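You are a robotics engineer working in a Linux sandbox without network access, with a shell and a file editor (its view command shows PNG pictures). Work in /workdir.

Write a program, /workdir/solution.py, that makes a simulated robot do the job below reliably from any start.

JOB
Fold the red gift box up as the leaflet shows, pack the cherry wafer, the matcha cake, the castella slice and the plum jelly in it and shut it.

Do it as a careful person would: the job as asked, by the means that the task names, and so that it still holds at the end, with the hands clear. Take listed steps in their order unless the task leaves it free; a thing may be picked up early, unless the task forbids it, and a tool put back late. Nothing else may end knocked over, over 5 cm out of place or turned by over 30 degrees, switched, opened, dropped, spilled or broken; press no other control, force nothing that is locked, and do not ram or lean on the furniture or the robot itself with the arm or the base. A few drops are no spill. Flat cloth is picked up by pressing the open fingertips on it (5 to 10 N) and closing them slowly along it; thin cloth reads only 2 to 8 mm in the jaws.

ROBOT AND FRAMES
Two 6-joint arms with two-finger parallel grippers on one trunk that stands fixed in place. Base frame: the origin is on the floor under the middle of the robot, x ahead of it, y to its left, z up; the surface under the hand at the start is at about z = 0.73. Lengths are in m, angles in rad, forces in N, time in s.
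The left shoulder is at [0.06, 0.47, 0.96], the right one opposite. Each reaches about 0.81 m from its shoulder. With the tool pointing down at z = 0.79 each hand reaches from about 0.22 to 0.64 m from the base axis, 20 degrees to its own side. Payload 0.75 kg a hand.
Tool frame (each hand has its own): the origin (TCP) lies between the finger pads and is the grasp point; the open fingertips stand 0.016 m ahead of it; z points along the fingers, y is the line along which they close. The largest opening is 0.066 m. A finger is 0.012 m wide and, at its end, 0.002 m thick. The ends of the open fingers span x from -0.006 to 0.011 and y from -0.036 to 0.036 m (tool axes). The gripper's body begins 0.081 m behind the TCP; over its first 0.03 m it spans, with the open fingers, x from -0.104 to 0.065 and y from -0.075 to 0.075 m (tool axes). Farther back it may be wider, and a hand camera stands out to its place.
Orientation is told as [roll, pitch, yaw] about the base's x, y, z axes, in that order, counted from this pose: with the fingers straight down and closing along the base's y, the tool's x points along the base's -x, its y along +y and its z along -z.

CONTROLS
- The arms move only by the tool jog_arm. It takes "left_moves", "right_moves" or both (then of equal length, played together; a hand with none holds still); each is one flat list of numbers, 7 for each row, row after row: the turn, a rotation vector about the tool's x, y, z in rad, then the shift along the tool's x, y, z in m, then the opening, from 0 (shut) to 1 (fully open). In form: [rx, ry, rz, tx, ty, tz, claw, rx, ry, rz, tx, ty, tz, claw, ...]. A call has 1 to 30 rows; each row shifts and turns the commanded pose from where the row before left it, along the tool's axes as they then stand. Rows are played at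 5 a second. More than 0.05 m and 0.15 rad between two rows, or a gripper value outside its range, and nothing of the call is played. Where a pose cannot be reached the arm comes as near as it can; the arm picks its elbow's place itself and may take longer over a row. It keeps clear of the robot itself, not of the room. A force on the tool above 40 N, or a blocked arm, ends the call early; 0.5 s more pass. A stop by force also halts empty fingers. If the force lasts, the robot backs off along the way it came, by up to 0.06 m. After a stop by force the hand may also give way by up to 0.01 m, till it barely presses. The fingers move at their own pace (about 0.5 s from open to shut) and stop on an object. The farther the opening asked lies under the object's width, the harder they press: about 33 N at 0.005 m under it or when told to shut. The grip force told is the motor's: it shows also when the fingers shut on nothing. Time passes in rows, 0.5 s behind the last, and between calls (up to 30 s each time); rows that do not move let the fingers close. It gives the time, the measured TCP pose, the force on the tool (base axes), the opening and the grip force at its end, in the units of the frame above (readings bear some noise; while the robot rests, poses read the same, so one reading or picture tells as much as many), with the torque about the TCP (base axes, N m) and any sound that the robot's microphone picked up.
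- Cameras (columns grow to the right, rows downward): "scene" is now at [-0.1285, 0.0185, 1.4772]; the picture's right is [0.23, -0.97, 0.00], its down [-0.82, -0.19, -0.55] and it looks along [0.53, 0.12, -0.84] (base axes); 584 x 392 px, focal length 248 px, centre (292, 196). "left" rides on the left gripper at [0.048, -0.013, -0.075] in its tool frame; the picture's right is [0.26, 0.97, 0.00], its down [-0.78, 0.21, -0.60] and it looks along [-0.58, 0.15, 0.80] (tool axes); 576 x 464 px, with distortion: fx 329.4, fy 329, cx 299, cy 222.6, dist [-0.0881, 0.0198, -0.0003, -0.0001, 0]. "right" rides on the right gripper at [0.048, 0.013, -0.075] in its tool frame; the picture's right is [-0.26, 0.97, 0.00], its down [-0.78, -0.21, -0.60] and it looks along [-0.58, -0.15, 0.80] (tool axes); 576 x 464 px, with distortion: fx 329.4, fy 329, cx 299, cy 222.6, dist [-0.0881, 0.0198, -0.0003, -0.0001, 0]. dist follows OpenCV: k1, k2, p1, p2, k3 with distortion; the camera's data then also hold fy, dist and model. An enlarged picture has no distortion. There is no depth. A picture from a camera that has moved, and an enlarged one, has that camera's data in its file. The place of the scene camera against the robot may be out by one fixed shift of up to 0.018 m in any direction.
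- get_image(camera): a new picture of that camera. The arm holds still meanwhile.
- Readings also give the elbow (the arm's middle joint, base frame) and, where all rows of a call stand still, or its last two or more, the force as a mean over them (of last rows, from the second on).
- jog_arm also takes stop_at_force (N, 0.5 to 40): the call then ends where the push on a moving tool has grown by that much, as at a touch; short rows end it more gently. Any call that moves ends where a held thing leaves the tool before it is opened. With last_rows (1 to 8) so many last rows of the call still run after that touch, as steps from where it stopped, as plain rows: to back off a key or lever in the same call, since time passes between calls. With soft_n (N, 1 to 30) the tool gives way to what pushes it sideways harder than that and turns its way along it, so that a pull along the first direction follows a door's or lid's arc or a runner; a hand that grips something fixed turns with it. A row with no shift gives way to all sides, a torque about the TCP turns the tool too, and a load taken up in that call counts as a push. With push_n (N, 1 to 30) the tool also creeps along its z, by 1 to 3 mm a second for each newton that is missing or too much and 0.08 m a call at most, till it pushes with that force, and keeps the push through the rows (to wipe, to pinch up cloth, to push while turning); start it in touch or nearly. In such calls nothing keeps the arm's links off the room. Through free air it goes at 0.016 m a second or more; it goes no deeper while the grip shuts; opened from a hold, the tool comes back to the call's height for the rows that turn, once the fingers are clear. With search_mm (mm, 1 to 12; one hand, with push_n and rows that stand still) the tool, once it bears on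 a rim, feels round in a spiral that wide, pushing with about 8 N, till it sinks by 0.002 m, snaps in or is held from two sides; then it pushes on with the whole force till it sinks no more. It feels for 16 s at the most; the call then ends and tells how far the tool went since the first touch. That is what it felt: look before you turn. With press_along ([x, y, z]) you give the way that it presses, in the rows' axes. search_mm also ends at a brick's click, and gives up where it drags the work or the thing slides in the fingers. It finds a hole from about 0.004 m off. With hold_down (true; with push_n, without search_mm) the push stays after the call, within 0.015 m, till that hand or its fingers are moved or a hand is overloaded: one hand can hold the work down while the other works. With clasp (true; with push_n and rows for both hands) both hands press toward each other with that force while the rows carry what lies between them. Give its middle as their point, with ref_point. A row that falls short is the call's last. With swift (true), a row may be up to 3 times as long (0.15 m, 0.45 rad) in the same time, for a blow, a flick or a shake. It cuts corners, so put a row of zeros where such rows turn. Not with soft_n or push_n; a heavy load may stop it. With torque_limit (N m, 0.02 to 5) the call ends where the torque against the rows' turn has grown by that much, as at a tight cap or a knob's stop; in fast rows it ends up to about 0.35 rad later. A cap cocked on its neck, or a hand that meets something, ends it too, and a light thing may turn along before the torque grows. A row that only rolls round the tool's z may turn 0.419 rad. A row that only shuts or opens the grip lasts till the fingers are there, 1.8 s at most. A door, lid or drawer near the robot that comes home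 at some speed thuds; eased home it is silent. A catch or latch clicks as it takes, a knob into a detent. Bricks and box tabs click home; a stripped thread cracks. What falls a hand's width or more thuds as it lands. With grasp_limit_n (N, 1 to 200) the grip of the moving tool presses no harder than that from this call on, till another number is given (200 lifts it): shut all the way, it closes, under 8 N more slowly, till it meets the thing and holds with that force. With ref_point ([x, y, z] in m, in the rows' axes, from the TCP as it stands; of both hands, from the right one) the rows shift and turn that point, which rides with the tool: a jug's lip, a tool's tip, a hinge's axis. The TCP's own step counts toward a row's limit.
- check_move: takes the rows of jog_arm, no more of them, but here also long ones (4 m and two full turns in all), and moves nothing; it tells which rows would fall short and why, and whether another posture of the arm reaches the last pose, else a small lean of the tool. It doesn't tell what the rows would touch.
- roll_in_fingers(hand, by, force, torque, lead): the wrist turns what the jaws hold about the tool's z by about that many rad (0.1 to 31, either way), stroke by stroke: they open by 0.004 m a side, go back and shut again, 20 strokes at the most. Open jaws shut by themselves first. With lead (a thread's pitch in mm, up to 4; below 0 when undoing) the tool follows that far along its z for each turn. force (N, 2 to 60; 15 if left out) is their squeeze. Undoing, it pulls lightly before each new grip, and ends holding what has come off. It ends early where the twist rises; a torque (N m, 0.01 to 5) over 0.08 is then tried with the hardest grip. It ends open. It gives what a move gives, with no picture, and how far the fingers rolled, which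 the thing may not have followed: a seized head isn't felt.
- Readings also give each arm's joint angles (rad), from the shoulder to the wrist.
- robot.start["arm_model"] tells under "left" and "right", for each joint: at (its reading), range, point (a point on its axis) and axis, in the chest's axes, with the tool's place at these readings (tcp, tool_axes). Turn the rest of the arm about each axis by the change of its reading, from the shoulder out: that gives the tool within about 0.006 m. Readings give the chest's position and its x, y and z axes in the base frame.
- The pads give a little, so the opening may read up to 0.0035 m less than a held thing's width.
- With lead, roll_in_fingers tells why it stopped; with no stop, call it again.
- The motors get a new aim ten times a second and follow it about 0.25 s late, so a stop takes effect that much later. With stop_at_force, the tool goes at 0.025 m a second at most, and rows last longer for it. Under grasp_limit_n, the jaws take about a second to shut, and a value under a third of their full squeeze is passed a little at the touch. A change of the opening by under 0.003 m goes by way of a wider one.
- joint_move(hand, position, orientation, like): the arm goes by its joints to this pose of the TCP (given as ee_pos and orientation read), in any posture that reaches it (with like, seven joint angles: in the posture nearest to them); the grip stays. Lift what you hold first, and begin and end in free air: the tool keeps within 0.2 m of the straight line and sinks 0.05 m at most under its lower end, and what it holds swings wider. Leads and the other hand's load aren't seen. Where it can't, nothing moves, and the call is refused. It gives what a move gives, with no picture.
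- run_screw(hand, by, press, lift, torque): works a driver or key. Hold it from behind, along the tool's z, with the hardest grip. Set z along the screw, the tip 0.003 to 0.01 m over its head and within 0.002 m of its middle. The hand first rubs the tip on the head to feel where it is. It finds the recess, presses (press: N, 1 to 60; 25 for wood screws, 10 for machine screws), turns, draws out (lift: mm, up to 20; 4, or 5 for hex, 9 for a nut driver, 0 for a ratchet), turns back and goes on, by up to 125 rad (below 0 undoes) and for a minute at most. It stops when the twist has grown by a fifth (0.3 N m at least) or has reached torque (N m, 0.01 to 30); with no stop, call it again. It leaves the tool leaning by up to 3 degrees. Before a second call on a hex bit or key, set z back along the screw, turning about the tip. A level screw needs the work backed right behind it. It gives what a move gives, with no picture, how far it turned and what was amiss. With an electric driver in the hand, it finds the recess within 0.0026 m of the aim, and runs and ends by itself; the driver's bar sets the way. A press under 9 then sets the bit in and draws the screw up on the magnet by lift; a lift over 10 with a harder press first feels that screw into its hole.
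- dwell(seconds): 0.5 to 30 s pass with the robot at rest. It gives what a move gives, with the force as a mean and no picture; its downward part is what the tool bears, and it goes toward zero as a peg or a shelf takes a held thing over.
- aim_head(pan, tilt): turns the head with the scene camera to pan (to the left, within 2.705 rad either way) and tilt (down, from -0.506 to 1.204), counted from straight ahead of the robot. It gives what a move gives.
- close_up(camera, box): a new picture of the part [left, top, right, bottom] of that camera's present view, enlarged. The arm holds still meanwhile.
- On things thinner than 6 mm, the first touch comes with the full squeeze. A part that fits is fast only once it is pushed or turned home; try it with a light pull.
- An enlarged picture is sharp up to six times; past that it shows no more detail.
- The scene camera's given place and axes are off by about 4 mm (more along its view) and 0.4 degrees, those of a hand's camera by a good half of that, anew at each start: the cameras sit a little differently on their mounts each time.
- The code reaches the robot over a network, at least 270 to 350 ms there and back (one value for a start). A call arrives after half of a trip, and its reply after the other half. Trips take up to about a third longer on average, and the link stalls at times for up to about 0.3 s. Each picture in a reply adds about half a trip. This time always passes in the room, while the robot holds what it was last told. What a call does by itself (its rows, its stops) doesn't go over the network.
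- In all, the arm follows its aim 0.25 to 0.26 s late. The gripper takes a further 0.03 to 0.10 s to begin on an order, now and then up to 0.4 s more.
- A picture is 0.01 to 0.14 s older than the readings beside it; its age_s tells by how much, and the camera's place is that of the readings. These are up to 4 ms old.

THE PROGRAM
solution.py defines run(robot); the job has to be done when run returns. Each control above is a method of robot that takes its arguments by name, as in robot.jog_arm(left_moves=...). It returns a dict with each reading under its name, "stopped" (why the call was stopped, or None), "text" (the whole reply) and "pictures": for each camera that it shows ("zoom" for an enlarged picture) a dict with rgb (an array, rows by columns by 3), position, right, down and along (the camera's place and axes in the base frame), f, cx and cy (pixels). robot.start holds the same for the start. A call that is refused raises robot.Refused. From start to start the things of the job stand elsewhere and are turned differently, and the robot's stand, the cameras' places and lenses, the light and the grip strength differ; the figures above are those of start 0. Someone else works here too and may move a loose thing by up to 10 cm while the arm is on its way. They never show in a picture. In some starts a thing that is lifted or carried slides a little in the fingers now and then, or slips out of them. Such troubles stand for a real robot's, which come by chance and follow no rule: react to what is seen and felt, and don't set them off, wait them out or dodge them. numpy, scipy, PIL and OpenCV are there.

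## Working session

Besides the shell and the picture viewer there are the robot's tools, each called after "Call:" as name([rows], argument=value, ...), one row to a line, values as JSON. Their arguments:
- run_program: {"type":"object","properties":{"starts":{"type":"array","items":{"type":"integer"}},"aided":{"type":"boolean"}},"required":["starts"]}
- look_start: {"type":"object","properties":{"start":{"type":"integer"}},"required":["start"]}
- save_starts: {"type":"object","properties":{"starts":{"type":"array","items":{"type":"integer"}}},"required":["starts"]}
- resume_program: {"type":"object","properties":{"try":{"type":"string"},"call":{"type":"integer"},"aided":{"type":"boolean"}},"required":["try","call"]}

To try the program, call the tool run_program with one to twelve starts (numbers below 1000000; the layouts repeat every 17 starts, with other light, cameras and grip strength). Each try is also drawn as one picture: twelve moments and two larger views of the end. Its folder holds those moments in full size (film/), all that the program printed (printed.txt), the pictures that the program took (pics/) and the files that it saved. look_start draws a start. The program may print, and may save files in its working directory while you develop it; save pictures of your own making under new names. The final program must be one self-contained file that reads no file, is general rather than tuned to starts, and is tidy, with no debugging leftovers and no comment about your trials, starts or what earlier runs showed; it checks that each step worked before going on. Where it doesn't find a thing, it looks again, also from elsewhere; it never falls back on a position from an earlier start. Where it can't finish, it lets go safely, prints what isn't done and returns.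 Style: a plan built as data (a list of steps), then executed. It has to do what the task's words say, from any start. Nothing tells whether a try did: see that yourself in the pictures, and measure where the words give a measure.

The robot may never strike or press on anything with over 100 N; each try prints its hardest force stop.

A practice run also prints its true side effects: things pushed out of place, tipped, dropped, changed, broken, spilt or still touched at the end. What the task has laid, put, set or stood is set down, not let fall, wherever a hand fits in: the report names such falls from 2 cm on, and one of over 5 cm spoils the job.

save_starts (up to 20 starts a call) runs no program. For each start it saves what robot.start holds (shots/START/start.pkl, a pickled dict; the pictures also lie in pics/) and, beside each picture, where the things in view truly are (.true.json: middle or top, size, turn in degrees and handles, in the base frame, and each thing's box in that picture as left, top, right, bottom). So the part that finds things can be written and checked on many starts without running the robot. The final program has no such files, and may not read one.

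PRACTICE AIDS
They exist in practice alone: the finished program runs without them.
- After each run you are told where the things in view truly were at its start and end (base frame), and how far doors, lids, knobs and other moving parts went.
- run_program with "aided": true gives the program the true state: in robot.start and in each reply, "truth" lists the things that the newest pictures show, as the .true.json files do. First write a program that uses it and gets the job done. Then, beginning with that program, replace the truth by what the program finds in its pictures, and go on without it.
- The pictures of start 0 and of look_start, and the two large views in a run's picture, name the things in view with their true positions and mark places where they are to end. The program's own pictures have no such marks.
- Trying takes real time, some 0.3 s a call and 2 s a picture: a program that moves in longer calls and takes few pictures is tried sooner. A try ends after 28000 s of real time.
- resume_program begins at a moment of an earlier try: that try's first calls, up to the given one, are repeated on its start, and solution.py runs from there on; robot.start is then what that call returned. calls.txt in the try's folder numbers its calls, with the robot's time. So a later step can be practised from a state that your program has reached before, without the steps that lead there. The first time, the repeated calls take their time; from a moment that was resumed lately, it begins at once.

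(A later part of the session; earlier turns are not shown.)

Call:
run_program(starts=[1,0,3,7,9,13], aided=true)

```text
start 1: the program ran to its end; ended at 776 s after 308 calls; force stops 0; side effects: none; picture: runs/071_start1/film.png
truly, at the start (base frame, m): red gift box middle [0.452, -0.024, 0.731], turned 13.0 degrees; cherry wafer middle [0.396, 0.444, 0.743], turned -32.0 degrees; red gift box inside top [0.452, -0.023, 0.733], turned 13.0 degrees; matcha cake middle [0.349, -0.32, 0.743], turned 177.0 degrees; castella slice middle [0.454, 0.525, 0.743], turned -37.0 degrees; plum jelly middle [0.351, -0.42, 0.743], turned -174.0 degrees; red gift box left front ear middle [0.363, -0.155, 0.731], turned to -0.0 degrees (shut 90.0, open 0.0); red gift box left side middle [0.34, -0.05, 0.731], turned to 0.0 degrees (shut 90.0, open 0.0); red gift box lid flap middle [0.386, 0.27, 0.731], turned to 0.0 degrees (shut 90.0, open 0.0); red gift box lid middle [0.407, 0.177, 0.731], turned to 0.0 degrees (shut 90.0, open 0.0); red gift box front wall middle [0.476, -0.128, 0.731], turned to -0.0 degrees (shut 90.0, open 0.0); red gift box left lid wing middle [0.303, 0.157, 0.731], turned to 0.0 degrees (shut 90.0, open 0.0); red gift box wall top middle [0.482, -0.154, 0.731], turned to -0.0 degrees (shut 90.0, open 0.0); red gift box right lid wing middle [0.509, 0.203, 0.731], turned to 0.0 degrees (shut 90.0, open 0.0); red gift box inner wall middle [0.488, -0.181, 0.731], turned to 0.0 degrees (shut 90.0, open 0.0); red gift box left back ear middle [0.317, 0.053, 0.731], turned to 0.0 degrees (shut 90.0, open 0.0)
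truly, at the end (base frame, m): red gift box middle [0.414, -0.024, 0.731], turned -19.0 degrees; cherry wafer middle [0.396, 0.444, 0.743], turned -32.0 degrees; red gift box inside top [0.415, -0.022, 0.733], turned -19.0 degrees; matcha cake middle [0.349, -0.32, 0.743], turned 177.0 degrees; castella slice middle [0.454, 0.525, 0.743], turned -37.0 degrees; plum jelly middle [0.351, -0.42, 0.743], turned -174.0 degrees; brown sweets tray middle [0.35, -0.37, 0.737], turned -179.0 degrees; black sweets tray middle [0.425, 0.485, 0.737], turned -35.0 degrees; red gift box left lid wing middle [0.382, 0.208, 0.734], turned to 1.1 degrees (shut 90.0, open 0.0); red gift box lid flap middle [0.511, 0.262, 0.733], turned to 0.3 degrees (shut 90.0, open 0.0); red gift box inner wall middle [0.363, -0.175, 0.732], turned to 0.1 degrees (shut 90.0, open 0.0); red gift box wall top middle [0.371, -0.15, 0.732], turned to 0.1 degrees (shut 90.0, open 0.0); red gift box lid middle [0.481, 0.171, 0.733], turned to -1.6 degrees (shut 90.0, open 0.0); red gift box left back ear middle [0.355, 0.106, 0.756], turned to -15.8 degrees (shut 90.0, open 0.0); red gift box front wall middle [0.38, -0.124, 0.732], turned to 0.1 degrees (shut 90.0, open 0.0); red gift box right front ear middle [0.448, -0.12, 0.756], turned to 86.1 degrees (shut 90.0, open 0.0)
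truly, parts that move: red gift box left front ear turns from 90 (shut) to 0 (open) degrees: -0 at the start, -62.6 to 146 on the way, 85.6 at the end; red gift box left side turns from 90 (shut) to 0 (open) degrees: 0 at the start, -0.1 to 155.9 on the way, 91.5 at the end; red gift box lid flap turns from 90 (shut) to 0 (open) degrees: 0 at the start, 0 to 0.5 on the way, 0.3 at the end; red gift box lid turns from 90 (shut) to 0 (open) degrees: 0 at the start, -1.9 to 2.4 on the way, -1.6 at the end; red gift box front wall turns from 90 (shut) to 0 (open) degrees: -0 at the start, -6.2 to 1.3 on the way, 0.1 at the end; red gift box left lid wing turns from 90 (shut) to 0 (open) degrees: 0 at the start, 0 to 1.4 on the way, 1.1 at the end; red gift box wall top turns from 90 (shut) to 0 (open) degrees: -0 at the start, -0.2 to 1.6 on the way, 0.1 at the end; red gift box right lid wing turns from 90 (shut) to 0 (open) degrees: 0 at the start, 0 to 0.4 on the way, 0.3 at the end
10 tilt 1; Lfront ear 146; lid 2.3; Lside 78.4; Rback ear -22.8   
free 566 #227  r lag [-1.  -0.4  1.9] w34.3 box [0.405, -0.028, 0.732] -10 tilt 0; Rback ear -22.8; Lside 81; Lback ear -31.8   
LOC [400. -23. -10.] mis 0.018 err [1.1 0.5 0.1] *nfe 86-1 nbe -32+32 ffe -23+23 fbe -23+23
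LOC [400. -23. -10.] mis 0.018 err [1.1 0.5 0.1] *ns 79+0 *nfe 86-1 nbe -32+32 *fs 92+0
LOC [400. -23. -10.] mis 0.018 err [1.1 0.5 0.1] *ns 79+0 *nfe 86-1 nbe -32+32 *fs 92+0
== fold the far front ear in 581 #237  box [0.405, -0.028, 0.731] -10 tilt 0; Lback ear -31.8   
  staged 0.0 [(-1,), (0, 170, 8, -30)]
fold 616 #245  r lag [-0.1 -1.  -0.5] w1.8 box [0.406, -0.029, 0.732] -10 tilt 1; Rfront ear 147.4; Rback ear -22.7; Lback ear -31.8   
free 622 #248  r lag [ 1.1 -0.1  1.3] w35.2 box [0.406, -0.029, 0.732] -10 tilt 1; Rback ear -22.7; Rside 90.3; Lback ear -31.8   
LOC [400. -24. -10.] mis 0.010 err [0.7 0.3 0.1] nbe -32+32 *ffe 86-0 fbe -23+23
== fold the near back ear in 631 #253  box [0.406, -0.029, 0.731] -10 tilt 0; Lback ear -31.8   
  staged 0.0 [(1,), (0, -160, 36, 0)]
LOC [408. -29. -12.] mis 0.010 err [-0.2  0.5 -0.1] *nbe -27+31
Could not yet fold the near back ear in: the left hand did not get hold of the card.
== fold the near back ear in 669 #266  box [0.414, -0.034, 0.732] -12 tilt 0; lid -1.9; Lback ear -26.7   
  staged 0.0 [(1,), (0, -160, 36, 0)]
LOC [415. -33. -15.] mis 0.013 err [ 0.8  0.3 -0.3] ns 74+24 *nbe -16+20
Could not yet fold the near back ear in: the left hand did not get hold of the card.
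== fold the near back ear in 706 #279  box [0.421, -0.039, 0.732] -15 tilt 0; lid -1.7   
  place 1.0 -> 0.1 [  0.38   -0.    -25.002]
  slide ('near side', 0, 1, -30, 'left') 0.0
LOC [387. -10. -22.] mis 0.011 err [ 0.7  0.6 -0.2] ns 92+16 nbe -16+21 fbe -23+23
  place 1.6 -> 0.1 [  0.36    0.02  -20.001]
  slide ('near side', 0, 1, -30, 'left') 0.0
LOC [398. -14. -21.] mis 0.011 err [ 0.5  0.3 -0. ] ns 92+14 *nbe -16+21 fbe -23+23
Could not yet fold the near back ear in: the left hand did not get hold of the card.
== fold the near back ear in 751 #298  box [0.404, -0.019, 0.731] -21 tilt 0; Lback ear -15.7; lid -1.7   
  place 1.7 -> 0.1 [  0.38    0.02  -15.001]
  slide ('near side', 0, 1, -30, 'left') 0.0
LOC [408. -19. -19.] mis 0.011 err [ 0.   0.2 -0.3] ns 92+14 *nbe -16+21 fbe -23+23
Could not yet fold the near back ear in: the left hand did not get hold of the card.
GAVE UP fold the near back ear in the left hand did not get hold of the card

start 0: the program ran to its end; ended at 1650 s after 685 calls; force stops 0; side effects: castella slice was let fall 4 cm into its place; picture: runs/071_start0/film.png
truly, at the start (base frame, m): red gift box middle [0.409, -0.128, 0.731], turned 7.0 degrees; cherry wafer middle [0.332, 0.405, 0.743], turned -75.0 degrees; red gift box inside top [0.409, -0.127, 0.733], turned 7.0 degrees; matcha cake middle [0.465, -0.408, 0.743], turned 78.0 degrees; castella slice middle [0.43, 0.426, 0.743], turned -80.0 degrees; plum jelly middle [0.366, -0.395, 0.743], turned 87.0 degrees; red gift box left side middle [0.294, -0.142, 0.731], turned to 0.0 degrees (shut 90.0, open 0.0); red gift box left back ear middle [0.282, -0.037, 0.731], turned to 0.0 degrees (shut 90.0, open 0.0); red gift box left front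 ear middle [0.306, -0.248, 0.731], turned to -0.0 degrees (shut 90.0, open 0.0); red gift box back wall middle [0.397, -0.023, 0.731], turned to -0.0 degrees (shut 90.0, open 0.0); red gift box front wall middle [0.421, -0.233, 0.731], turned to -0.0 degrees (shut 90.0, open 0.0); red gift box wall top middle [0.424, -0.261, 0.731], turned to -0.0 degrees (shut 90.0, open 0.0); red gift box left lid wing middle [0.28, 0.068, 0.731], turned to 0.0 degrees (shut 90.0, open 0.0); red gift box inner wall middle [0.427, -0.287, 0.731], turned to -0.0 degrees (shut 90.0, open 0.0); red gift box right side middle [0.524, -0.115, 0.731], turned to 0.0 degrees (shut 90.0, open 0.0); red gift box lid middle [0.385, 0.077, 0.731], turned to 0.0 degrees (shut 90.0, open 0.0)
truly, at the end (base frame, m): red gift box middle [0.34, 0.027, 0.731], turned -26.0 degrees; cherry wafer middle [0.325, 0.077, 0.742], turned -27.0 degrees; red gift box inside top [0.341, 0.028, 0.733], turned -26.0 degrees; matcha cake middle [0.299, 0.01, 0.742], turned 154.0 degrees; castella slice middle [0.416, 0.35, 0.759], turned -78.0 degrees; plum jelly middle [0.366, -0.395, 0.743], turned 87.0 degrees; black sweets tray middle [0.381, 0.415, 0.737], turned -78.0 degrees; brown sweets tray middle [0.415, -0.401, 0.737], turned 82.0 degrees; red gift box left lid wing middle [0.358, 0.252, 0.75], turned to 97.9 degrees (shut 90.0, open 0.0); red gift box lid flap middle [0.472, 0.292, 0.746], turned to 46.1 degrees (shut 90.0, open 0.0); red gift box lid middle [0.432, 0.212, 0.732], turned to -1.4 degrees (shut 90.0, open 0.0); red gift box left back ear middle [0.317, 0.128, 0.757], turned to 85.9 degrees (shut 90.0, open 0.0); red gift box right lid wing middle [0.509, 0.177, 0.75], turned to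 97.2 degrees (shut 90.0, open 0.0); red gift box back wall middle [0.387, 0.121, 0.732], turned to 1.1 degrees (shut 90.0, open 0.0); red gift box wall top middle [0.291, -0.073, 0.773], turned to 35.9 degrees (shut 90.0, open 0.0); red gift box inner wall middle [0.3, -0.054, 0.787], turned to 65.5 degrees (shut 90.0, open 0.0)
truly, parts that move: red gift box left side turns from 90 (shut) to 0 (open) degrees: 0 at the start, -0.1 to 157.8 on the way, 86.4 at the end; red gift box left back ear turns from 90 (shut) to 0 (open) degrees: 0 at the start, -68.5 to 146.8 on the way, 85.9 at the end; red gift box left front ear turns from 90 (shut) to 0 (open) degrees: -0 at the start, -68.6 to 146.9 on the way, 85.8 at the end; red gift box back wall turns from 90 (shut) to 0 (open) degrees: -0 at the start, -1.3 to 15.7 on the way, 1.1 at the end; red gift box front wall turns from 90 (shut) to 0 (open) degrees: -0 at the start, -0.6 to 90.6 on the way, 51.8 at the end; red gift box wall top turns from 90 (shut) to 0 (open) degrees: -0 at the start, -0.3 to 66.3 on the way, 35.9 at the end; red gift box left lid wing turns from 90 (shut) to 0 (open) degrees: 0 at the start, 0 to 165.9 on the way, 97.9 at the end; red gift box inner wall turns from 90 (shut) to 0 (open) degrees: -0 at the start, -0 to 113.7 on the way, 65.5 at the end
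.]
Could not yet pack the castella slice: a move ended early (stopped in row 12 (left hand): the held thing left the tool; the commanded pose is now the measured one).
== pack the castella slice 1568 #631  box [0.34, 0.027, 0.731] -26 tilt 0; Llid wing 97.9; lid flap 46.1; Lback ear 85.9; Rlid wing 97.2; wall top 35.9; inner wall 65.5   
  staged 0.0 [(0, -20)]
  sweet castella slice (0, 180, 0) 0.1 0.74 0.58 [-12.   5.   0.] 1
LOC [340.  27. -26.] mis 0.029 err [-1.5 -1.4 -0.1] fw 52+38 wt 36+50 iw 66+28 flap 46-10
LOC [340.  26. -26.] mis 0.029 err [-1.5 -2.1 -0.1] wt 36+50 iw 66+28 *flap 46-8 *ns 86+0 *nbe 86-4 *nw 98-3 *fs 91+0 *fbe 82+0 *fw 97+2
LOC [340.  26. -26.] mis 0.029 err [-1.5 -2.1 -0.1] wt 36+50 iw 66+28 *flap 46-8 *ns 86+0 *nbe 86-4 *nw 98-3 *fs 91+0 *fbe 82+0 *fw 97+2
  packed? castella slice 0.02 [ 60. -19.   1.]
Could not yet pack the castella slice: the castella slice is not where it was.
== pack the castella slice 1592 #649  box [0.34, 0.027, 0.731] -26 tilt 0; Llid wing 97.9; lid flap 46.1; Lback ear 85.9; Rlid wing 97.2; wall top 35.9; inner wall 65.5   
  staged 0.0 [(0, -20)]
  sweet castella slice (0, 180, 0) 0.1 0.74 0.58 [-9.  5.  0.] 1
LOC [340.  27. -26.] mis 0.028 err [-1.  -1.4 -0.1] fw 52+38 wt 36+50 iw 66+28 flap 46-11
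LOC [339.  26. -26.] mis 0.029 err [-1.6 -1.8 -0.1] wt 36+50 iw 66+28 *flap 46-10 *ns 86+0 *nbe 86-4 *nw 98-2 *fs 90+0 *fbe 83+0 *fw 97+3
LOC [339.  26. -26.] mis 0.029 err [-1.6 -1.8 -0.1] wt 36+50 iw 66+28 *flap 46-10 *ns 86+0 *nbe 86-4 *nw 98-2 *fs 90+0 *fbe 83+0 *fw 97+3
  packed? castella slice 0.02 [ 59. -19.   1.]
Could not yet pack the castella slice: the castella slice is not where it was.
== pack the castella slice 1616 #667  box [0.34, 0.027, 0.731] -26 tilt 0; Llid wing 97.9; lid flap 46.1; Lback ear 85.9; Rlid wing 97.2; wall top 35.9; inner wall 65.5   
  staged 0.0 [(0, -20)]
  sweet castella slice (0, 180, 0) 0.1 0.74 0.58 [-9.  5.  0.] 1
LOC [340.  27. -26.] mis 0.028 err [-1.  -1.4 -0.1] fw 52+38 wt 36+50 iw 66+28 flap 46-11
LOC [339.  25. -26.] mis 0.031 err [-2.  -3.1 -0.1] wt 36+50 iw 66+28 *flap 46-13 *ns 86+0 *nbe 86-4 *nw 98-3 *fs 91+0 *fbe 80+0 *fw 97+2
LOC [337.  21. -26.] mis 0.042 err [-4.1 -6.8 -0.1] wt 36+50 iw 66+28 *flap 46-11 *ns 86+0 *nbe 86-10 *nw 98-3 *fs 90+0 *fbe 75+0 *fw 97+4
  packed? castella slice 0.02 [ 59. -17.   1.]
Could not yet pack the castella slice: the castella slice is not where it was.
GAVE UP pack the castella slice the castella slice is not where it was

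start 3: the program ran to its end; ended at 391 s after 157 calls; force stops 0; side effects: none; picture: runs/071_start3/film.png
truly, at the start (base frame, m): red gift box middle [0.495, -0.038, 0.731], turned 12.0 degrees; cherry wafer middle [0.364, 0.458, 0.743], turned 179.0 degrees; red gift box inside top [0.495, -0.036, 0.733], turned 12.0 degrees; matcha cake middle [0.445, -0.398, 0.743], turned 171.0 degrees; castella slice middle [0.357, 0.359, 0.743], turned 174.0 degrees; plum jelly middle [0.437, -0.497, 0.743], turned -180.0 degrees; red gift box left lid wing middle [0.348, 0.145, 0.731], turned to 0.0 degrees (shut 90.0, open 0.0); red gift box left back ear middle [0.36, 0.041, 0.731], turned to 0.0 degrees (shut 90.0, open 0.0); red gift box lid middle [0.452, 0.164, 0.731], turned to 0.0 degrees (shut 90.0, open 0.0); red gift box back wall middle [0.473, 0.066, 0.731], turned to -0.0 degrees (shut 90.0, open 0.0); red gift box left side middle [0.382, -0.062, 0.731], turned to 0.0 degrees (shut 90.0, open 0.0); red gift box left front ear middle [0.404, -0.167, 0.731], turned to -0.0 degrees (shut 90.0, open 0.0); red gift box lid flap middle [0.432, 0.258, 0.731], turned to 0.0 degrees (shut 90.0, open 0.0); red gift box right lid wing middle [0.555, 0.189, 0.731], turned to 0.0 degrees (shut 90.0, open 0.0); red gift box right back ear middle [0.586, 0.089, 0.731], turned to 0.0 degrees (shut 90.0, open 0.0); red gift box front wall middle [0.517, -0.141, 0.731], turned to -0.0 degrees (shut 90.0, open 0.0)
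truly, at the end (base frame, m): red gift box middle [0.412, -0.066, 0.731], turned -27.0 degrees; cherry wafer middle [0.364, 0.458, 0.743], turned 179.0 degrees; red gift box inside top [0.413, -0.064, 0.733], turned -27.0 degrees; matcha cake middle [0.445, -0.398, 0.743], turned 171.0 degrees; castella slice middle [0.357, 0.359, 0.743], turned 174.0 degrees; plum jelly middle [0.437, -0.497, 0.743], turned -180.0 degrees; black sweets tray middle [0.36, 0.408, 0.737], turned 176.0 degrees; brown sweets tray middle [0.441, -0.448, 0.737], turned 175.0 degrees; red gift box inner wall middle [0.338, -0.208, 0.732], turned to -0.1 degrees (shut 90.0, open 0.0); red gift box wall top middle [0.351, -0.184, 0.732], turned to 0.2 degrees (shut 90.0, open 0.0); red gift box right front ear middle [0.465, -0.214, 0.734], turned to -0.0 degrees (shut 90.0, open 0.0); red gift box left lid wing middle [0.415, 0.168, 0.74], turned to 1.4 degrees (shut 90.0, open 0.0); red gift box front wall middle [0.363, -0.16, 0.732], turned to 0.4 degrees (shut 90.0, open 0.0); red gift box left front ear middle [0.272, -0.114, 0.753], turned to 1.2 degrees (shut 90.0, open 0.0); red gift box lid flap middle [0.551, 0.202, 0.744], turned to 0.2 degrees (shut 90.0, open 0.0); red gift box left back ear middle [0.369, 0.075, 0.752], turned to -1.4 degrees (shut 90.0, open 0.0)
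truly, parts that move: red gift box left lid wing turns from 90 (shut) to 0 (open) degrees: 0 at the start, 0 to 1.4 on the way, 1.4 at the end; red gift box left back ear turns from 90 (shut) to 0 (open) degrees: 0 at the start, -3.1 to 0.3 on the way, -1.4 at the end; red gift box lid turns from 90 (shut) to 0 (open) degrees: 0 at the start, -1.3 to 0.1 on the way, -1.3 at the end; red gift box back wall turns from 90 (shut) to 0 (open) degrees: -0 at the start, -0.1 to 19.3 on the way, 4.4 at the end; red gift box left side turns from 90 (shut) to 0 (open) degrees: 0 at the start, -0.2 to 108.9 on the way, 62.4 at the end; red gift box left front ear turns from 90 (shut) to 0 (open) degrees: -0 at the start, -0 to 1.5 on the way, 1.2 at the end; red gift box lid flap turns from 90 (shut) to 0 (open) degrees: 0 at the start, 0 to 0.4 on the way, 0.2 at the end; red gift box right lid wing turns from 90 (shut) to 0 (open) degrees: 0 at the start, 0 to 0 on the way, 0 at the end
 lag [ 0.2 -1.5 -0.8] w64.1 box [0.41, -0.067, 0.753] -25 tilt 14; Lside 13.6; Rside 5.6; front wall 1.6; back wall 5.1   
LOC [411. -68. -27.] mis 0.019 err [ 2.9  0.1 -0.7] *ns 21-5 fs 6-6
LOC [411. -68. -27.] mis 0.019 err [ 3.   0.3 -0.7] *ns 16+0
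LOC [411. -68. -27.] mis 0.019 err [ 3.   0.3 -0.7] *ns 16+0
== stand the near side up 256 #98  box [0.405, -0.069, 0.731] -26 tilt 0   
  staged 0.1 [(40, -1, 40), (60, -10, 8, 60)]
scoop 278 #103  l lag [-1.9 -0.6  1.1] w1.8 box [0.407, -0.069, 0.731] -26 tilt 0; Lside 47.5; Rside 5.5; back wall 4.5   
free 299 #110  l lag [ 0.6 -0.6 -1.1] w34.8 box [0.407, -0.073, 0.731] -27 tilt 0; Lside 62.6; back wall 3.3; Rside 5.5   
LOC [412. -73. -27.] mis 0.013 err [ 2.  -0.2 -0.4] *ns 63+83 fs 6-6
== stand the far side up 306 #113  box [0.407, -0.073, 0.731] -27 tilt 0   
  place 28.3 -> 6.2 [ 0.34 -0.1   0.  ]
  slide ('near side', -40, 1, 15, 'right') 0.3
LOC [414. -71. -27.] mis 0.016 err [ 3.2  0.1 -0.7] ns 62+84 *fs 6-6
LOC [414. -70. -27.] mis 0.015 err [ 3.3  1.2 -0.7] *ns 146+0 *fs 1+0
LOC [414. -71. -27.] mis 0.015 err [ 3.3  0.7 -0.7] *ns 144+0 *fs 1+0
Could not yet stand the far side up: the right hand did not get hold of the card.
== stand the far side up 324 #125  box [0.408, -0.072, 0.731] -27 tilt 0   
  place 28.4 -> 3.0 [ 0.34 -0.04 -5.  ]
  slide ('near side', -40, 1, 15, 'right') 0.5
LOC [414. -71. -27.] mis 0.015 err [ 2.6  0.4 -0.4] ns 62+86 *fs 6-4
Could not yet stand the far side up: the right hand did not get hold of the card.
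== stand the far side up 345 #133  box [0.409, -0.072, 0.731] -27 tilt 0   
  place 31.0 -> 4.2 [ 0.34 -0.04 -5.  ]
  slide ('near side', -40, 1, 15, 'right') 1.2
LOC [414. -68. -27.] mis 0.016 err [ 2.7  0.1 -0.6] ns 62+88 *fs 6-4
LOC [414. -69. -27.] mis 0.016 err [ 2.6 -0.3 -0.3] *ns 148+0 *fs 1+0
LOC [414. -69. -27.] mis 0.016 err [ 2.6 -0.3 -0.3] *ns 148+0 *fs 1+0
Could not yet stand the far side up: the right hand did not get hold of the card.
== stand the far side up 364 #145  box [0.409, -0.069, 0.731] -27 tilt 0   
  place 34.1 -> 5.9 [ 0.34 -0.04 -5.  ]
  slide ('near side', -40, 1, 15, 'right') 2.4
LOC [417. -66. -28.] mis 0.018 err [ 2.8 -0.4 -0.5] ns 62+86 *fs 6-6
LOC [417. -66. -28.] mis 0.018 err [ 2.8 -0.2 -0.5] *ns 150+0 *fs 0+0
LOC [417. -66. -28.] mis 0.018 err [ 2.8 -0.2 -0.5] *ns 150+0 *fs 0+0
Could not yet stand the far side up: the right hand did not get hold of the card.
GAVE UP stand the far side up the right hand did not get hold of the card

start 7: the program ran to its end; ended at 1284 s after 485 calls; force stops 0; side effects: none; picture: runs/071_start7/film.png
truly, at the start (base frame, m): red gift box middle [0.454, 0.147, 0.731], turned -176.0 degrees; cherry wafer middle [0.346, 0.446, 0.743], turned -55.0 degrees; red gift box inside top [0.454, 0.145, 0.733], turned -176.0 degrees; matcha cake middle [0.466, -0.293, 0.743], turned 177.0 degrees; castella slice middle [0.431, 0.498, 0.743], turned -60.0 degrees; plum jelly middle [0.468, -0.393, 0.743], turned -174.0 degrees; red gift box right front ear middle [0.331, 0.246, 0.731], turned to -0.0 degrees (shut 90.0, open 0.0); red gift box right lid wing middle [0.363, -0.069, 0.731], turned to 0.0 degrees (shut 90.0, open 0.0); red gift box right back ear middle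 [0.346, 0.034, 0.731], turned to 0.0 degrees (shut 90.0, open 0.0); red gift box right side middle [0.338, 0.139, 0.731], turned to 0.0 degrees (shut 90.0, open 0.0); red gift box front wall middle [0.447, 0.253, 0.731], turned to -0.0 degrees (shut 90.0, open 0.0); red gift box wall top middle [0.445, 0.28, 0.731], turned to -0.0 degrees (shut 90.0, open 0.0); red gift box inner wall middle [0.443, 0.307, 0.731], turned to -0.0 degrees (shut 90.0, open 0.0); red gift box lid middle [0.468, -0.059, 0.731], turned to 0.0 degrees (shut 90.0, open 0.0); red gift box back wall middle [0.461, 0.042, 0.731], turned to -0.0 degrees (shut 90.0, open 0.0); red gift box left front ear middle [0.562, 0.262, 0.731], turned to -0.0 degrees (shut 90.0, open 0.0)
truly, at the end (base frame, m): red gift box middle [0.343, 0.044, 0.731], turned 176.0 degrees; cherry wafer middle [0.346, 0.446, 0.743], turned -55.0 degrees; red gift box inside top [0.343, 0.042, 0.733], turned 176.0 degrees; matcha cake middle [0.465, -0.318, 0.743], turned -179.0 degrees; castella slice middle [0.431, 0.498, 0.743], turned -60.0 degrees; plum jelly middle [0.474, -0.418, 0.743], turned -170.0 degrees; black sweets tray middle [0.389, 0.472, 0.737], turned -58.0 degrees; red gift box lid flap middle [0.321, -0.257, 0.735], turned to 0.2 degrees (shut 90.0, open 0.0); brown sweets tray middle [0.47, -0.369, 0.737], turned -175.0 degrees; red gift box wall top middle [0.352, 0.16, 0.769], turned to 29.7 degrees (shut 90.0, open 0.0); red gift box inner wall middle [0.351, 0.142, 0.786], turned to 69.1 degrees (shut 90.0, open 0.0); red gift box lid middle [0.328, -0.162, 0.734], turned to -1.3 degrees (shut 90.0, open 0.0); red gift box right lid wing middle [0.223, -0.157, 0.734], turned to 0.9 degrees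 (shut 90.0, open 0.0); red gift box front wall middle [0.351, 0.142, 0.749], turned to 45.2 degrees (shut 90.0, open 0.0); red gift box left lid wing middle [0.433, -0.173, 0.734], turned to 0.2 degrees (shut 90.0, open 0.0); red gift box right front ear middle [0.287, 0.128, 0.755], turned to 87.5 degrees (shut 90.0, open 0.0)
truly, parts that move: red gift box right front ear turns from 90 (shut) to 0 (open) degrees: -0 at the start, -59 to 146.6 on the way, 87.5 at the end; red gift box right lid wing turns from 90 (shut) to 0 (open) degrees: 0 at the start, 0 to 1.4 on the way, 0.9 at the end; red gift box right back ear turns from 90 (shut) to 0 (open) degrees: 0 at the start, -59 to 147.5 on the way, 85.8 at the end; red gift box right side turns from 90 (shut) to 0 (open) degrees: 0 at the start, -0.1 to 155.2 on the way, 90.6 at the end; red gift box front wall turns from 90 (shut) to 0 (open) degrees: -0 at the start, -8.1 to 90.5 on the way, 45.2 at the end; red gift box wall top turns from 90 (shut) to 0 (open) degrees: -0 at the start, -0.2 to 59.5 on the way, 29.7 at the end; red gift box inner wall turns from 90 (shut) to 0 (open) degrees: -0 at the start, -0 to 121.1 on the way, 69.1 at the end; red gift box lid turns from 90 (shut) to 0 (open) degrees: 0 at the start, -1.8 to 1.9 on the way, -1.3 at the end
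 as far as the arm can).
== stand the near wing up 1131 #434  box [0.345, 0.047, 0.731] 176 tilt 0; wall top 29.8; inner wall 69.2; front wall 45.2; Rfront ear 87.6   
  place 46.8 -> 49.6 [ 0.34 -0.04  5.  ]
  staged 46.8 [('far side', 0, 1, 30), (20, 1, 40)]
FAULT row 5 (row 5: the arm would meet the robot's body; short by 0.008 m and 0.122 rad)
LOC [345. -44.   3.] mis 0.016 err [-0.   1.  -0.3] fw 45+45 wt 30+56 iw 69+25 ns 91-21 *nw 1+24
LOC [345. -44.   3.] mis 0.016 err [-0.   1.1 -0.3] fw 45+45 wt 30+56 iw 69+25 *ns 89+0 *nbe 86+0 *nw 1+24 *fs 93+0 *fbe 87+0
LOC [345. -44.   3.] mis 0.017 err [-0.   1.  -0.3] fw 45+45 wt 30+56 iw 69+25 *ns 89+0 *nbe 86+0 *nw 1+24 *fs 93+0 *fbe 87+0
Could not yet stand the near wing up: a move ended early (right hand out of reach, approached as far as the arm can).
== stand the near wing up 1180 #451  box [0.345, 0.046, 0.731] 176 tilt 0; wall top 29.7; inner wall 69.1; front wall 45.2; Rfront ear 87.5   
  place 46.8 -> 47.8 [ 0.36  -0.04  10.001]
  staged 46.8 [('far side', 0, -1, -30), (20, 1, 40)]
FAULT row 5 (row 5: the arm would meet the robot's body; short by 0.008 m and 0.122 rad)
LOC [345. -43.   4.] mis 0.017 err [ 0.3  1.  -0.2] fw 45+45 wt 30+56 iw 69+25 *nw 1+27
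LOC [345. -43.   4.] mis 0.017 err [ 0.3  1.  -0.2] fw 45+45 wt 30+56 iw 69+25 *ns 89+0 *nbe 86+0 *nw 1+27 *fs 93+0 *fbe 87+0
LOC [345. -43.   4.] mis 0.017 err [ 0.3  1.  -0.2] fw 45+45 wt 30+56 iw 69+25 *ns 89+0 *nbe 86+0 *nw 1+27 *fs 93+0 *fbe 87+0
Could not yet stand the near wing up: a move ended early (right hand out of reach, approached as far as the arm can).
== stand the near wing up 1229 #468  box [0.344, 0.046, 0.731] 176 tilt 0; wall top 29.7; inner wall 69.1; front wall 45.2; Rfront ear 87.5   
  place 47.1 -> 47.6 [ 0.36  -0.04  10.001]
  staged 47.1 [('far side', 0, 1, 15), (0, 1, 40)]
FAULT row 6 (row 6: the arm would meet the robot's body; short by 0.008 m and 0.105 rad)
LOC [345. -41.   4.] mis 0.017 err [ 0.7  1.  -0. ] fw 45+45 wt 30+56 iw 69+25 *nw 1+30
LOC [345. -41.   4.] mis 0.017 err [ 0.7  1.  -0. ] fw 45+45 wt 30+56 iw 69+25 *ns 89+0 *nbe 86+0 *nw 1+30 *fs 93+0 *fbe 87+0
LOC [345. -41.   4.] mis 0.017 err [ 0.7  1.  -0. ] fw 45+45 wt 30+56 iw 69+25 *ns 89+0 *nbe 86+0 *nw 1+30 *fs 93+0 *fbe 87+0
Could not yet stand the near wing up: a move ended early (right hand out of reach, approached as far as the arm can).
GAVE UP stand the near wing up a move ended early (right hand out of reach, approached as far as the arm can)

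start 9: the program ran to its end; ended at 687 s after 258 calls; force stops 0; side effects: none; picture: runs/071_start9/film.png
truly, at the start (base frame, m): red gift box middle [0.469, -0.018, 0.731], turned -158.0 degrees; cherry wafer middle [0.405, 0.279, 0.743], turned -22.0 degrees; red gift box inside top [0.47, -0.019, 0.733], turned -158.0 degrees; matcha cake middle [0.345, -0.562, 0.743], turned -15.0 degrees; castella slice middle [0.447, 0.37, 0.743], turned -27.0 degrees; plum jelly middle [0.364, -0.464, 0.743], turned -6.0 degrees; red gift box right front ear middle [0.322, 0.04, 0.731], turned to -0.0 degrees (shut 90.0, open 0.0); red gift box wall top middle [0.42, 0.106, 0.731], turned to -0.0 degrees (shut 90.0, open 0.0); red gift box front wall middle [0.43, 0.081, 0.731], turned to -0.0 degrees (shut 90.0, open 0.0); red gift box inner wall middle [0.41, 0.131, 0.731], turned to -0.0 degrees (shut 90.0, open 0.0); red gift box right back ear middle [0.4, -0.158, 0.731], turned to 0.0 degrees (shut 90.0, open 0.0); red gift box right side middle [0.361, -0.06, 0.731], turned to 0.0 degrees (shut 90.0, open 0.0); red gift box right lid wing middle [0.448, -0.251, 0.731], turned to 0.0 degrees (shut 90.0, open 0.0); red gift box left front ear middle [0.537, 0.124, 0.731], turned to -0.0 degrees (shut 90.0, open 0.0); red gift box back wall middle [0.508, -0.116, 0.731], turned to -0.0 degrees (shut 90.0, open 0.0); red gift box lid middle [0.545, -0.21, 0.731], turned to 0.0 degrees (shut 90.0, open 0.0)
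truly, at the end (base frame, m): red gift box middle [0.36, 0.015, 0.732], turned -143.0 degrees; cherry wafer middle [0.405, 0.279, 0.743], turned -22.0 degrees; red gift box inside top [0.361, 0.014, 0.733], turned -143.0 degrees; matcha cake middle [0.345, -0.562, 0.743], turned -15.0 degrees; castella slice middle [0.447, 0.37, 0.743], turned -27.0 degrees; plum jelly middle [0.364, -0.464, 0.743], turned -6.0 degrees; brown sweets tray middle [0.354, -0.513, 0.737], turned -11.0 degrees; black sweets tray middle [0.426, 0.324, 0.737], turned -25.0 degrees; red gift box right lid wing middle [0.4, -0.216, 0.732], turned to 1.2 degrees (shut 90.0, open 0.0); red gift box left front ear middle [0.385, 0.161, 0.756], turned to -36.0 degrees (shut 90.0, open 0.0); red gift box right back ear middle [0.336, -0.131, 0.753], turned to -22.4 degrees (shut 90.0, open 0.0); red gift box inner wall middle [0.264, 0.144, 0.732], turned to 0.1 degrees (shut 90.0, open 0.0); red gift box lid flap middle [0.54, -0.228, 0.732], turned to 0.5 degrees (shut 90.0, open 0.0); red gift box wall top middle [0.28, 0.122, 0.732], turned to -0.1 degrees (shut 90.0, open 0.0); red gift box lid middle [0.482, -0.151, 0.732], turned to -0.5 degrees (shut 90.0, open 0.0); red gift box front wall middle [0.297, 0.1, 0.732], turned to 0.0 degrees (shut 90.0, open 0.0)
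truly, parts that move: red gift box right front ear turns from 90 (shut) to 0 (open) degrees: -0 at the start, -45.5 to 0.8 on the way, -22 at the end; red gift box wall top turns from 90 (shut) to 0 (open) degrees: -0 at the start, -0.2 to -0 on the way, -0.1 at the end; red gift box front wall turns from 90 (shut) to 0 (open) degrees: -0 at the start, -0.1 to 2.1 on the way, 0 at the end; red gift box inner wall turns from 90 (shut) to 0 (open) degrees: -0 at the start, -0 to 0.2 on the way, 0.1 at the end; red gift box right back ear turns from 90 (shut) to 0 (open) degrees: 0 at the start, -45.5 to 0.1 on the way, -22.4 at the end; red gift box right side turns from 90 (shut) to 0 (open) degrees: 0 at the start, -0.4 to 151 on the way, 78.2 at the end; red gift box right lid wing turns from 90 (shut) to 0 (open) degrees: 0 at the start, 0 to 1.5 on the way, 1.2 at the end; red gift box left front ear turns from 90 (shut) to 0 (open) degrees: -0 at the start, -68.8 to 0.7 on the way, -36 at the end
fs 94+0 ffe -36+36 fbe -36+36
LOC [365.  -5. -36.] mis 0.024 err [ 0.3 -0.6  0.1] *ns 120+0 nbe -22+22 *fs 94+0 ffe -36+36
LOC [365.  -5. -36.] mis 0.023 err [ 0.3 -0.6  0.1] *ns 120+0 nbe -22+22 *fs 94+0 ffe -36+36
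== fold the near front ear in 504 #190  box [0.363, 0.009, 0.731] -143 tilt 0; Rback ear -22.5; Lfront ear -36.1   
  staged 0.0 [(-1,), (0, 170, 22, -60)]
LOC [364.  -6. -36.] mis 0.024 err [ 0.3 -0.9  0.1] ns 78+42 *nfe -22+22 nbe -22+22 ffe -36+36 fbe -36+36
LOC [364.  -6. -36.] mis 0.024 err [ 0.3 -0.9  0.1] *ns 120+0 *nfe 0+0 nbe -22+22 *fs 94+0 ffe -36+36
LOC [364.  -6. -36.] mis 0.024 err [ 0.3 -0.9  0.1] *ns 120+0 *nfe 0+0 nbe -22+22 *fs 94+0 ffe -36+36
Could not yet fold the near front ear in: the left hand did not get hold of the card.
== fold the near front ear in 548 #207  box [0.362, 0.01, 0.731] -143 tilt 0; Lfront ear -36.1; Rback ear -22.5   
  staged 0.0 [(-1,), (0, 170, 22, -60)]
LOC [364.  -8. -36.] mis 0.024 err [ 0.5 -0.5 -0.2] ns 78+42 *nfe -22+25 nbe -22+22 ffe -36+36 fbe -36+36
LOC [363.  -8. -36.] mis 0.024 err [-0.3 -1.1  0. ] *ns 118+0 *nfe 1+0 nbe -22+22 *fs 95+0 ffe -36+36
LOC [363.  -8. -36.] mis 0.024 err [-0.3 -1.1  0. ] *ns 118+0 *nfe 1+0 nbe -22+22 *fs 95+0 ffe -36+36
Could not yet fold the near front ear in: the left hand did not get hold of the card.
== fold the near front ear in 593 #224  box [0.361, 0.012, 0.731] -143 tilt 0; Lfront ear -36.1; Rback ear -22.5   
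  staged 0.0 [(-1,), (0, 170, 22, -60)]
LOC [362.  -9. -36.] mis 0.024 err [ 0.1 -0.9  0.2] ns 78+42 *nfe -22+26 nbe -22+22 ffe -36+36 fbe -36+36
LOC [362.  -9. -36.] mis 0.024 err [ 0.1 -0.9  0.2] *ns 120+0 *nfe 4+0 nbe -22+22 *fs 94+0 ffe -36+36
LOC [362.  -9. -36.] mis 0.024 err [ 0.1 -0.9  0.2] *ns 120+0 *nfe 4+0 nbe -22+22 *fs 94+0 ffe -36+36
Could not yet fold the near front ear in: the left hand did not get hold of the card.
== fold the near front ear in 638 #241  box [0.36, 0.013, 0.731] -143 tilt 0; Lfront ear -36.1; Rback ear -22.5   
  staged 0.0 [(-1,), (0, 170, 22, -60)]
LOC [361. -11. -36.] mis 0.024 err [-0.9 -0.8  0.1] ns 78+44 *nfe -22+28 nbe -22+22 ffe -36+36 fbe -36+36
LOC [361. -11. -36.] mis 0.023 err [-1.1 -0.6 -0.1] *ns 123+0 *nfe 3+0 nbe -22+22 *fs 94+0 ffe -36+36
LOC [361. -11. -36.] mis 0.024 err [-0.9 -0.8  0.1] *ns 122+0 *nfe 6+0 nbe -22+22 *fs 94+0 ffe -36+36
Could not yet fold the near front ear in: the left hand did not get hold of the card.
GAVE UP fold the near front ear in the left hand did not get hold of the card

start 13: the program ran to its end; ended at 1174 s after 461 calls; force stops 0; side effects: none; picture: runs/071_start13/film.png
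truly, at the start (base frame, m): red gift box middle [0.396, 0.076, 0.731], turned 147.0 degrees; cherry wafer middle [0.387, 0.398, 0.743], turned -44.0 degrees; red gift box inside top [0.395, 0.074, 0.733], turned 147.0 degrees; matcha cake middle [0.35, -0.353, 0.743], turned -117.0 degrees; castella slice middle [0.46, 0.467, 0.743], turned -49.0 degrees; plum jelly middle [0.442, -0.392, 0.743], turned -108.0 degrees; red gift box left lid wing middle [0.37, -0.157, 0.731], turned to 0.0 degrees (shut 90.0, open 0.0); red gift box left back ear middle [0.435, -0.076, 0.731], turned to 0.0 degrees (shut 90.0, open 0.0); red gift box lid middle [0.283, -0.097, 0.731], turned to -0.0 degrees (shut 90.0, open 0.0); red gift box back wall middle [0.338, -0.013, 0.731], turned to -0.0 degrees (shut 90.0, open 0.0); red gift box lid flap middle [0.23, -0.177, 0.731], turned to 0.0 degrees (shut 90.0, open 0.0); red gift box left side middle [0.493, 0.012, 0.731], turned to -0.0 degrees (shut 90.0, open 0.0); red gift box right front ear middle [0.359, 0.229, 0.731], turned to -0.0 degrees (shut 90.0, open 0.0); red gift box right lid wing middle [0.193, -0.042, 0.731], turned to 0.0 degrees (shut 90.0, open 0.0); brown sweets tray middle [0.396, -0.373, 0.737], turned -113.0 degrees; red gift box right side middle [0.3, 0.139, 0.731], turned to 0.0 degrees (shut 90.0, open 0.0)
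truly, at the end (base frame, m): red gift box middle [0.433, 0.04, 0.732], turned -167.0 degrees; cherry wafer middle [0.387, 0.398, 0.743], turned -44.0 degrees; red gift box inside top [0.433, 0.038, 0.733], turned -167.0 degrees; matcha cake middle [0.35, -0.354, 0.743], turned -117.0 degrees; castella slice middle [0.46, 0.467, 0.743], turned -49.0 degrees; plum jelly middle [0.442, -0.393, 0.743], turned -108.0 degrees; brown sweets tray middle [0.396, -0.373, 0.737], turned -113.0 degrees; black sweets tray middle [0.424, 0.433, 0.737], turned -47.0 degrees; red gift box right lid wing middle [0.379, -0.188, 0.732], turned to 0.9 degrees (shut 90.0, open 0.0); red gift box wall top middle [0.406, 0.154, 0.768], turned to 28.4 degrees (shut 90.0, open 0.0); red gift box lid flap middle [0.503, -0.254, 0.732], turned to 0.3 degrees (shut 90.0, open 0.0); red gift box inner wall middle [0.41, 0.137, 0.786], turned to 69.0 degrees (shut 90.0, open 0.0); red gift box front wall middle [0.41, 0.136, 0.748], turned to 44.1 degrees (shut 90.0, open 0.0); red gift box right front ear middle [0.354, 0.103, 0.755], turned to 87.3 degrees (shut 90.0, open 0.0); red gift box lid middle [0.481, -0.161, 0.731], turned to 0.0 degrees (shut 90.0, open 0.0); red gift box left front ear middle [0.474, 0.131, 0.755], turned to 88.4 degrees (shut 90.0, open 0.0)
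truly, parts that move: red gift box left lid wing turns from 90 (shut) to 0 (open) degrees: 0 at the start, 0 to 0.6 on the way, 0.5 at the end; red gift box left back ear turns from 90 (shut) to 0 (open) degrees: 0 at the start, -68.4 to 147.9 on the way, 86.3 at the end; red gift box lid turns from 90 (shut) to 0 (open) degrees: -0 at the start, -1.7 to 4.8 on the way, 0 at the end; red gift box back wall turns from 90 (shut) to 0 (open) degrees: -0 at the start, -6.2 to 17.7 on the way, -0 at the end; red gift box lid flap turns from 90 (shut) to 0 (open) degrees: 0 at the start, 0 to 0.6 on the way, 0.3 at the end; red gift box left side turns from 90 (shut) to 0 (open) degrees: -0 at the start, -0 to 157.8 on the way, 91.9 at the end; red gift box right front ear turns from 90 (shut) to 0 (open) degrees: -0 at the start, -58.9 to 147.7 on the way, 87.3 at the end; red gift box right lid wing turns from 90 (shut) to 0 (open) degrees: 0 at the start, 0 to 1.4 on the way, 0.9 at the end
 -0.8 -0.3] fw 44+46 wt 28+58 iw 69+25 *nw 1+2
LOC [430. -41. -14.] mis 0.019 err [-1.2 -0.8 -0.3] fw 44+46 wt 28+58 iw 69+25 *ns 90+0 *nbe 84+0 *nw 1+2 *fs 92+0 *fbe 84+0
LOC [430. -41. -14.] mis 0.019 err [-1.2 -0.8 -0.3] fw 44+46 wt 28+58 iw 69+25 *ns 90+0 *nbe 84+0 *nw 1+2 *fs 92+0 *fbe 84+0
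Could not yet stand the near wing up: the right hand did not get under the near wing.
== stand the near wing up 1074 #421  box [0.429, 0.039, 0.732] -166 tilt 0; wall top 28.4; inner wall 69.1; front wall 44.1; Rfront ear 87.3; Lfront ear 88.4   
  staged 0.0 [('far side', 0, 1, 30), (0, -1, -20)]
tipped 1096 #426  l lag [ 2.3  4.1 10. ] w2.1 box [0.43, 0.041, 0.737] -166 tilt 3; Lfront ear 88.3; Lback ear 86.4; inner wall 69.1; front wall 44.1; wall top 28.4; back wall -1.6; Rfront ear 87.3; Rback ear 85.5   
scoop 1104 #429  r lag [21.3 -4.4 22.7] w0.0 box [0.431, 0.039, 0.733] -166 tilt 1; Lfront ear 88.4; Lback ear 86.4; Rback ear 85.5; inner wall 69.1; front wall 44.1   
LOC [432. -41. -14.] mis 0.019 err [-0.5 -1.3 -0.2] fw 44+46 wt 28+58 iw 69+25 *nw 1+1
LOC [432. -41. -14.] mis 0.018 err [-0.3 -0.8 -0.1] fw 44+46 wt 28+58 iw 69+25 *ns 90+0 *nbe 84+0 *nw 1+2 *fs 93+0 *fbe 85+0
LOC [432. -41. -14.] mis 0.018 err [-0.3 -0.8 -0.1] fw 44+46 wt 28+58 iw 69+25 *ns 90+0 *nbe 84+0 *nw 1+2 *fs 93+0 *fbe 85+0
Could not yet stand the near wing up: the right hand did not get under the near wing.
== stand the near wing up 1120 #441  box [0.431, 0.039, 0.732] -166 tilt 0; wall top 28.4; inner wall 69.1; front wall 44.1; Rfront ear 87.3; Lfront ear 88.4   
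  staged 0.0 [('far side', 0, 1, 30), (0, -1, -20)]
tipped 1143 #446  l lag [3.2 3.6 9.8] w1.9 box [0.433, 0.042, 0.736] -166 tilt 3; Lfront ear 88.4; Lback ear 86.4; inner wall 69.1; front wall 44.1; wall top 28.4; back wall -1.7; Rfront ear 87.3; Rback ear 85.5   
scoop 1151 #449  r lag [21.4 -4.5 22.5] w0.2 box [0.433, 0.04, 0.733] -167 tilt 1; Lfront ear 88.4; Lback ear 86.3; Rback ear 85.5; inner wall 69; front wall 44.1   
LOC [434. -42. -14.] mis 0.019 err [-0.4 -1.  -0.1] fw 44+46 wt 28+58 iw 69+25 *nw 1+2
LOC [434. -42. -13.] mis 0.019 err [-0.2 -1.   0.1] fw 44+46 wt 28+58 iw 69+25 *ns 90+0 *nbe 84+0 *nw 1+3 *fs 93+0 *fbe 85+0
LOC [434. -42. -13.] mis 0.019 err [-0.2 -1.   0.1] fw 44+46 wt 28+58 iw 69+25 *ns 90+0 *nbe 84+0 *nw 1+2 *fs 93+0 *fbe 85+0
Could not yet stand the near wing up: the right hand did not get under the near wing.
GAVE UP stand the near wing up the right hand did not get under the near wing
```

```bash
cd /workdir; cat > sm.sh <<'E'
#!/bin/bash
# summary of runs: sm.sh first_run_number [last]
for d in /workdir/runs/*; do n=$(basename $d); k=$((10#${n%%_*})); if [ $k -ge $1 ] && [ $k -le ${2:-999} ]; then
echo "--- $n: $(grep -c '^==' $d/printed.txt) steps, last: $(grep '^==' $d/printed.txt | tail -1 | cut -c1-50)"; grep -nE '^(Could|GAVE|END|FAULT|Trace|Stopped|The box|[A-Za-z]*Error)' $d/printed.txt | cut -c1-${3:-150}; fi; done
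E
chmod +x sm.sh; ./sm.sh 71
```

```text
--- 071_start0: 27 steps, last: == pack the castella slice 1616 #667  box [0.34, 0
64:Could not yet fold the near front ear in: the right hand did not get hold of the card.
80:Could not yet fold the far front ear in: the right hand did not get hold of the card.
89:Could not yet fold the near back ear in: the left hand did not get hold of the card.
104:Could not yet fold the far back ear in: the left hand did not get hold of the card.
218:FAULT stopped in row 12 (left hand): the held thing left the tool; the commanded pose is now the measured one
223:Could not yet pack the castella slice: a move ended early (stopped in row 12 (left hand): the held thing left the tool; the commanded pose is now 
231:Could not yet pack the castella slice: the castella slice is not where it was.
239:Could not yet pack the castella slice: the castella slice is not where it was.
247:Could not yet pack the castella slice: the castella slice is not where it was.
248:GAVE UP pack the castella slice the castella slice is not where it was
--- 071_start1: 12 steps, last: == fold the near back ear in 751 #298  box [0.404,
17:Could not yet loosen the near side: the pictures don't show it done.
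84:Could not yet fold the near back ear in: the left hand did not get hold of the card.
88:Could not yet fold the near back ear in: the left hand did not get hold of the card.
96:Could not yet fold the near back ear in: the left hand did not get hold of the card.
101:Could not yet fold the near back ear in: the left hand did not get hold of the card.
102:GAVE UP fold the near back ear in the left hand did not get hold of the card
--- 071_start13: 20 steps, last: == stand the near wing up 1120 #441  box [0.431, 0
56:Could not yet fold the near front ear in: the left hand did not get hold of the card.
72:Could not yet fold the far front ear in: the left hand did not get hold of the card.
81:Could not yet fold the near back ear in: the right hand did not get hold of the card.
94:Could not yet fold the far back ear in: the right hand did not get hold of the card.
109:FAULT stopped in row 4 (left hand): the held thing left the tool; the commanded pose is now the measured one
130:Could not yet stand the near wing up: the right hand did not get under the near wing.
138:Could not yet stand the near wing up: the right hand did not get under the near wing.
146:Could not yet stand the near wing up: the right hand did not get under the near wing.
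154:Could not yet stand the near wing up: the right hand did not get under the near wing.
155:GAVE UP stand the near wing up the right hand did not get under the near wing
--- 071_start3: 7 steps, last: == stand the far side up 364 #145  box [0.409, -0.
14:Could not yet loosen the near side: the pictures don't show it done.
33:Could not yet stand the far side up: the right hand did not get hold of the card.
38:Could not yet stand the far side up: the right hand did not get hold of the card.
45:Could not yet stand the far side up: the right hand did not get hold of the card.
52:Could not yet stand the far side up: the right hand did not get hold of the card.
53:GAVE UP stand the far side up the right hand did not get hold of the card
--- 071_start7: 20 steps, last: == stand the near wing up 1229 #468  box [0.344, 0
14:Could not yet loosen the near side: the pictures don't show it done.
82:Could not yet fold the far front ear in: the left hand did not get hold of the card.
96:Could not yet fold the near back ear in: the right hand did not get hold of the card.
117:Could not yet fold the far back ear in: the right hand did not get hold of the card.
142:FAULT row 5 (row 5: the arm would meet the robot's body; short by 0.008 m and 0.122 rad)
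146:Could not yet stand the near wing up: a move ended early (right hand out of reach, approached as far as the arm can).
150:FAULT row 5 (row 5: the arm would meet the robot's body; short by 0.008 m and 0.122 rad)
154:Could not yet stand the near wing up: a move ended early (right hand out of reach, approached as far as the arm can).
158:FAULT row 5 (row 5: the arm would meet the robot's body; short by 0.008 m and 0.122 rad)
162:Could not yet stand the near wing up: a move ended early (right hand out of reach, approached as far as the arm can).
166:FAULT row 6 (row 6: the arm would meet the robot's body; short by 0.008 m and 0.105 rad)
170:Could not yet stand the near wing up: a move ended early (right hand out of reach, approached as far as the arm can).
171:GAVE UP stand the near wing up a move ended early (right hand out of reach, approached as far as the arm can)
--- 071_start9: 11 steps, last: == fold the near front ear in 638 #241  box [0.36,
14:Could not yet loosen the near side: the pictures don't show it done.
20:Could not yet loosen the near side: the pictures don't show it done.
63:Could not yet fold the near front ear in: the left hand did not get hold of the card.
69:Could not yet fold the near front ear in: the left hand did not get hold of the card.
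75:Could not yet fold the near front ear in: the left hand did not get hold of the card.
81:Could not yet fold the near front ear in: the left hand did not get hold of the card.
82:GAVE UP fold the near front ear in the left hand did not get hold of the card
```

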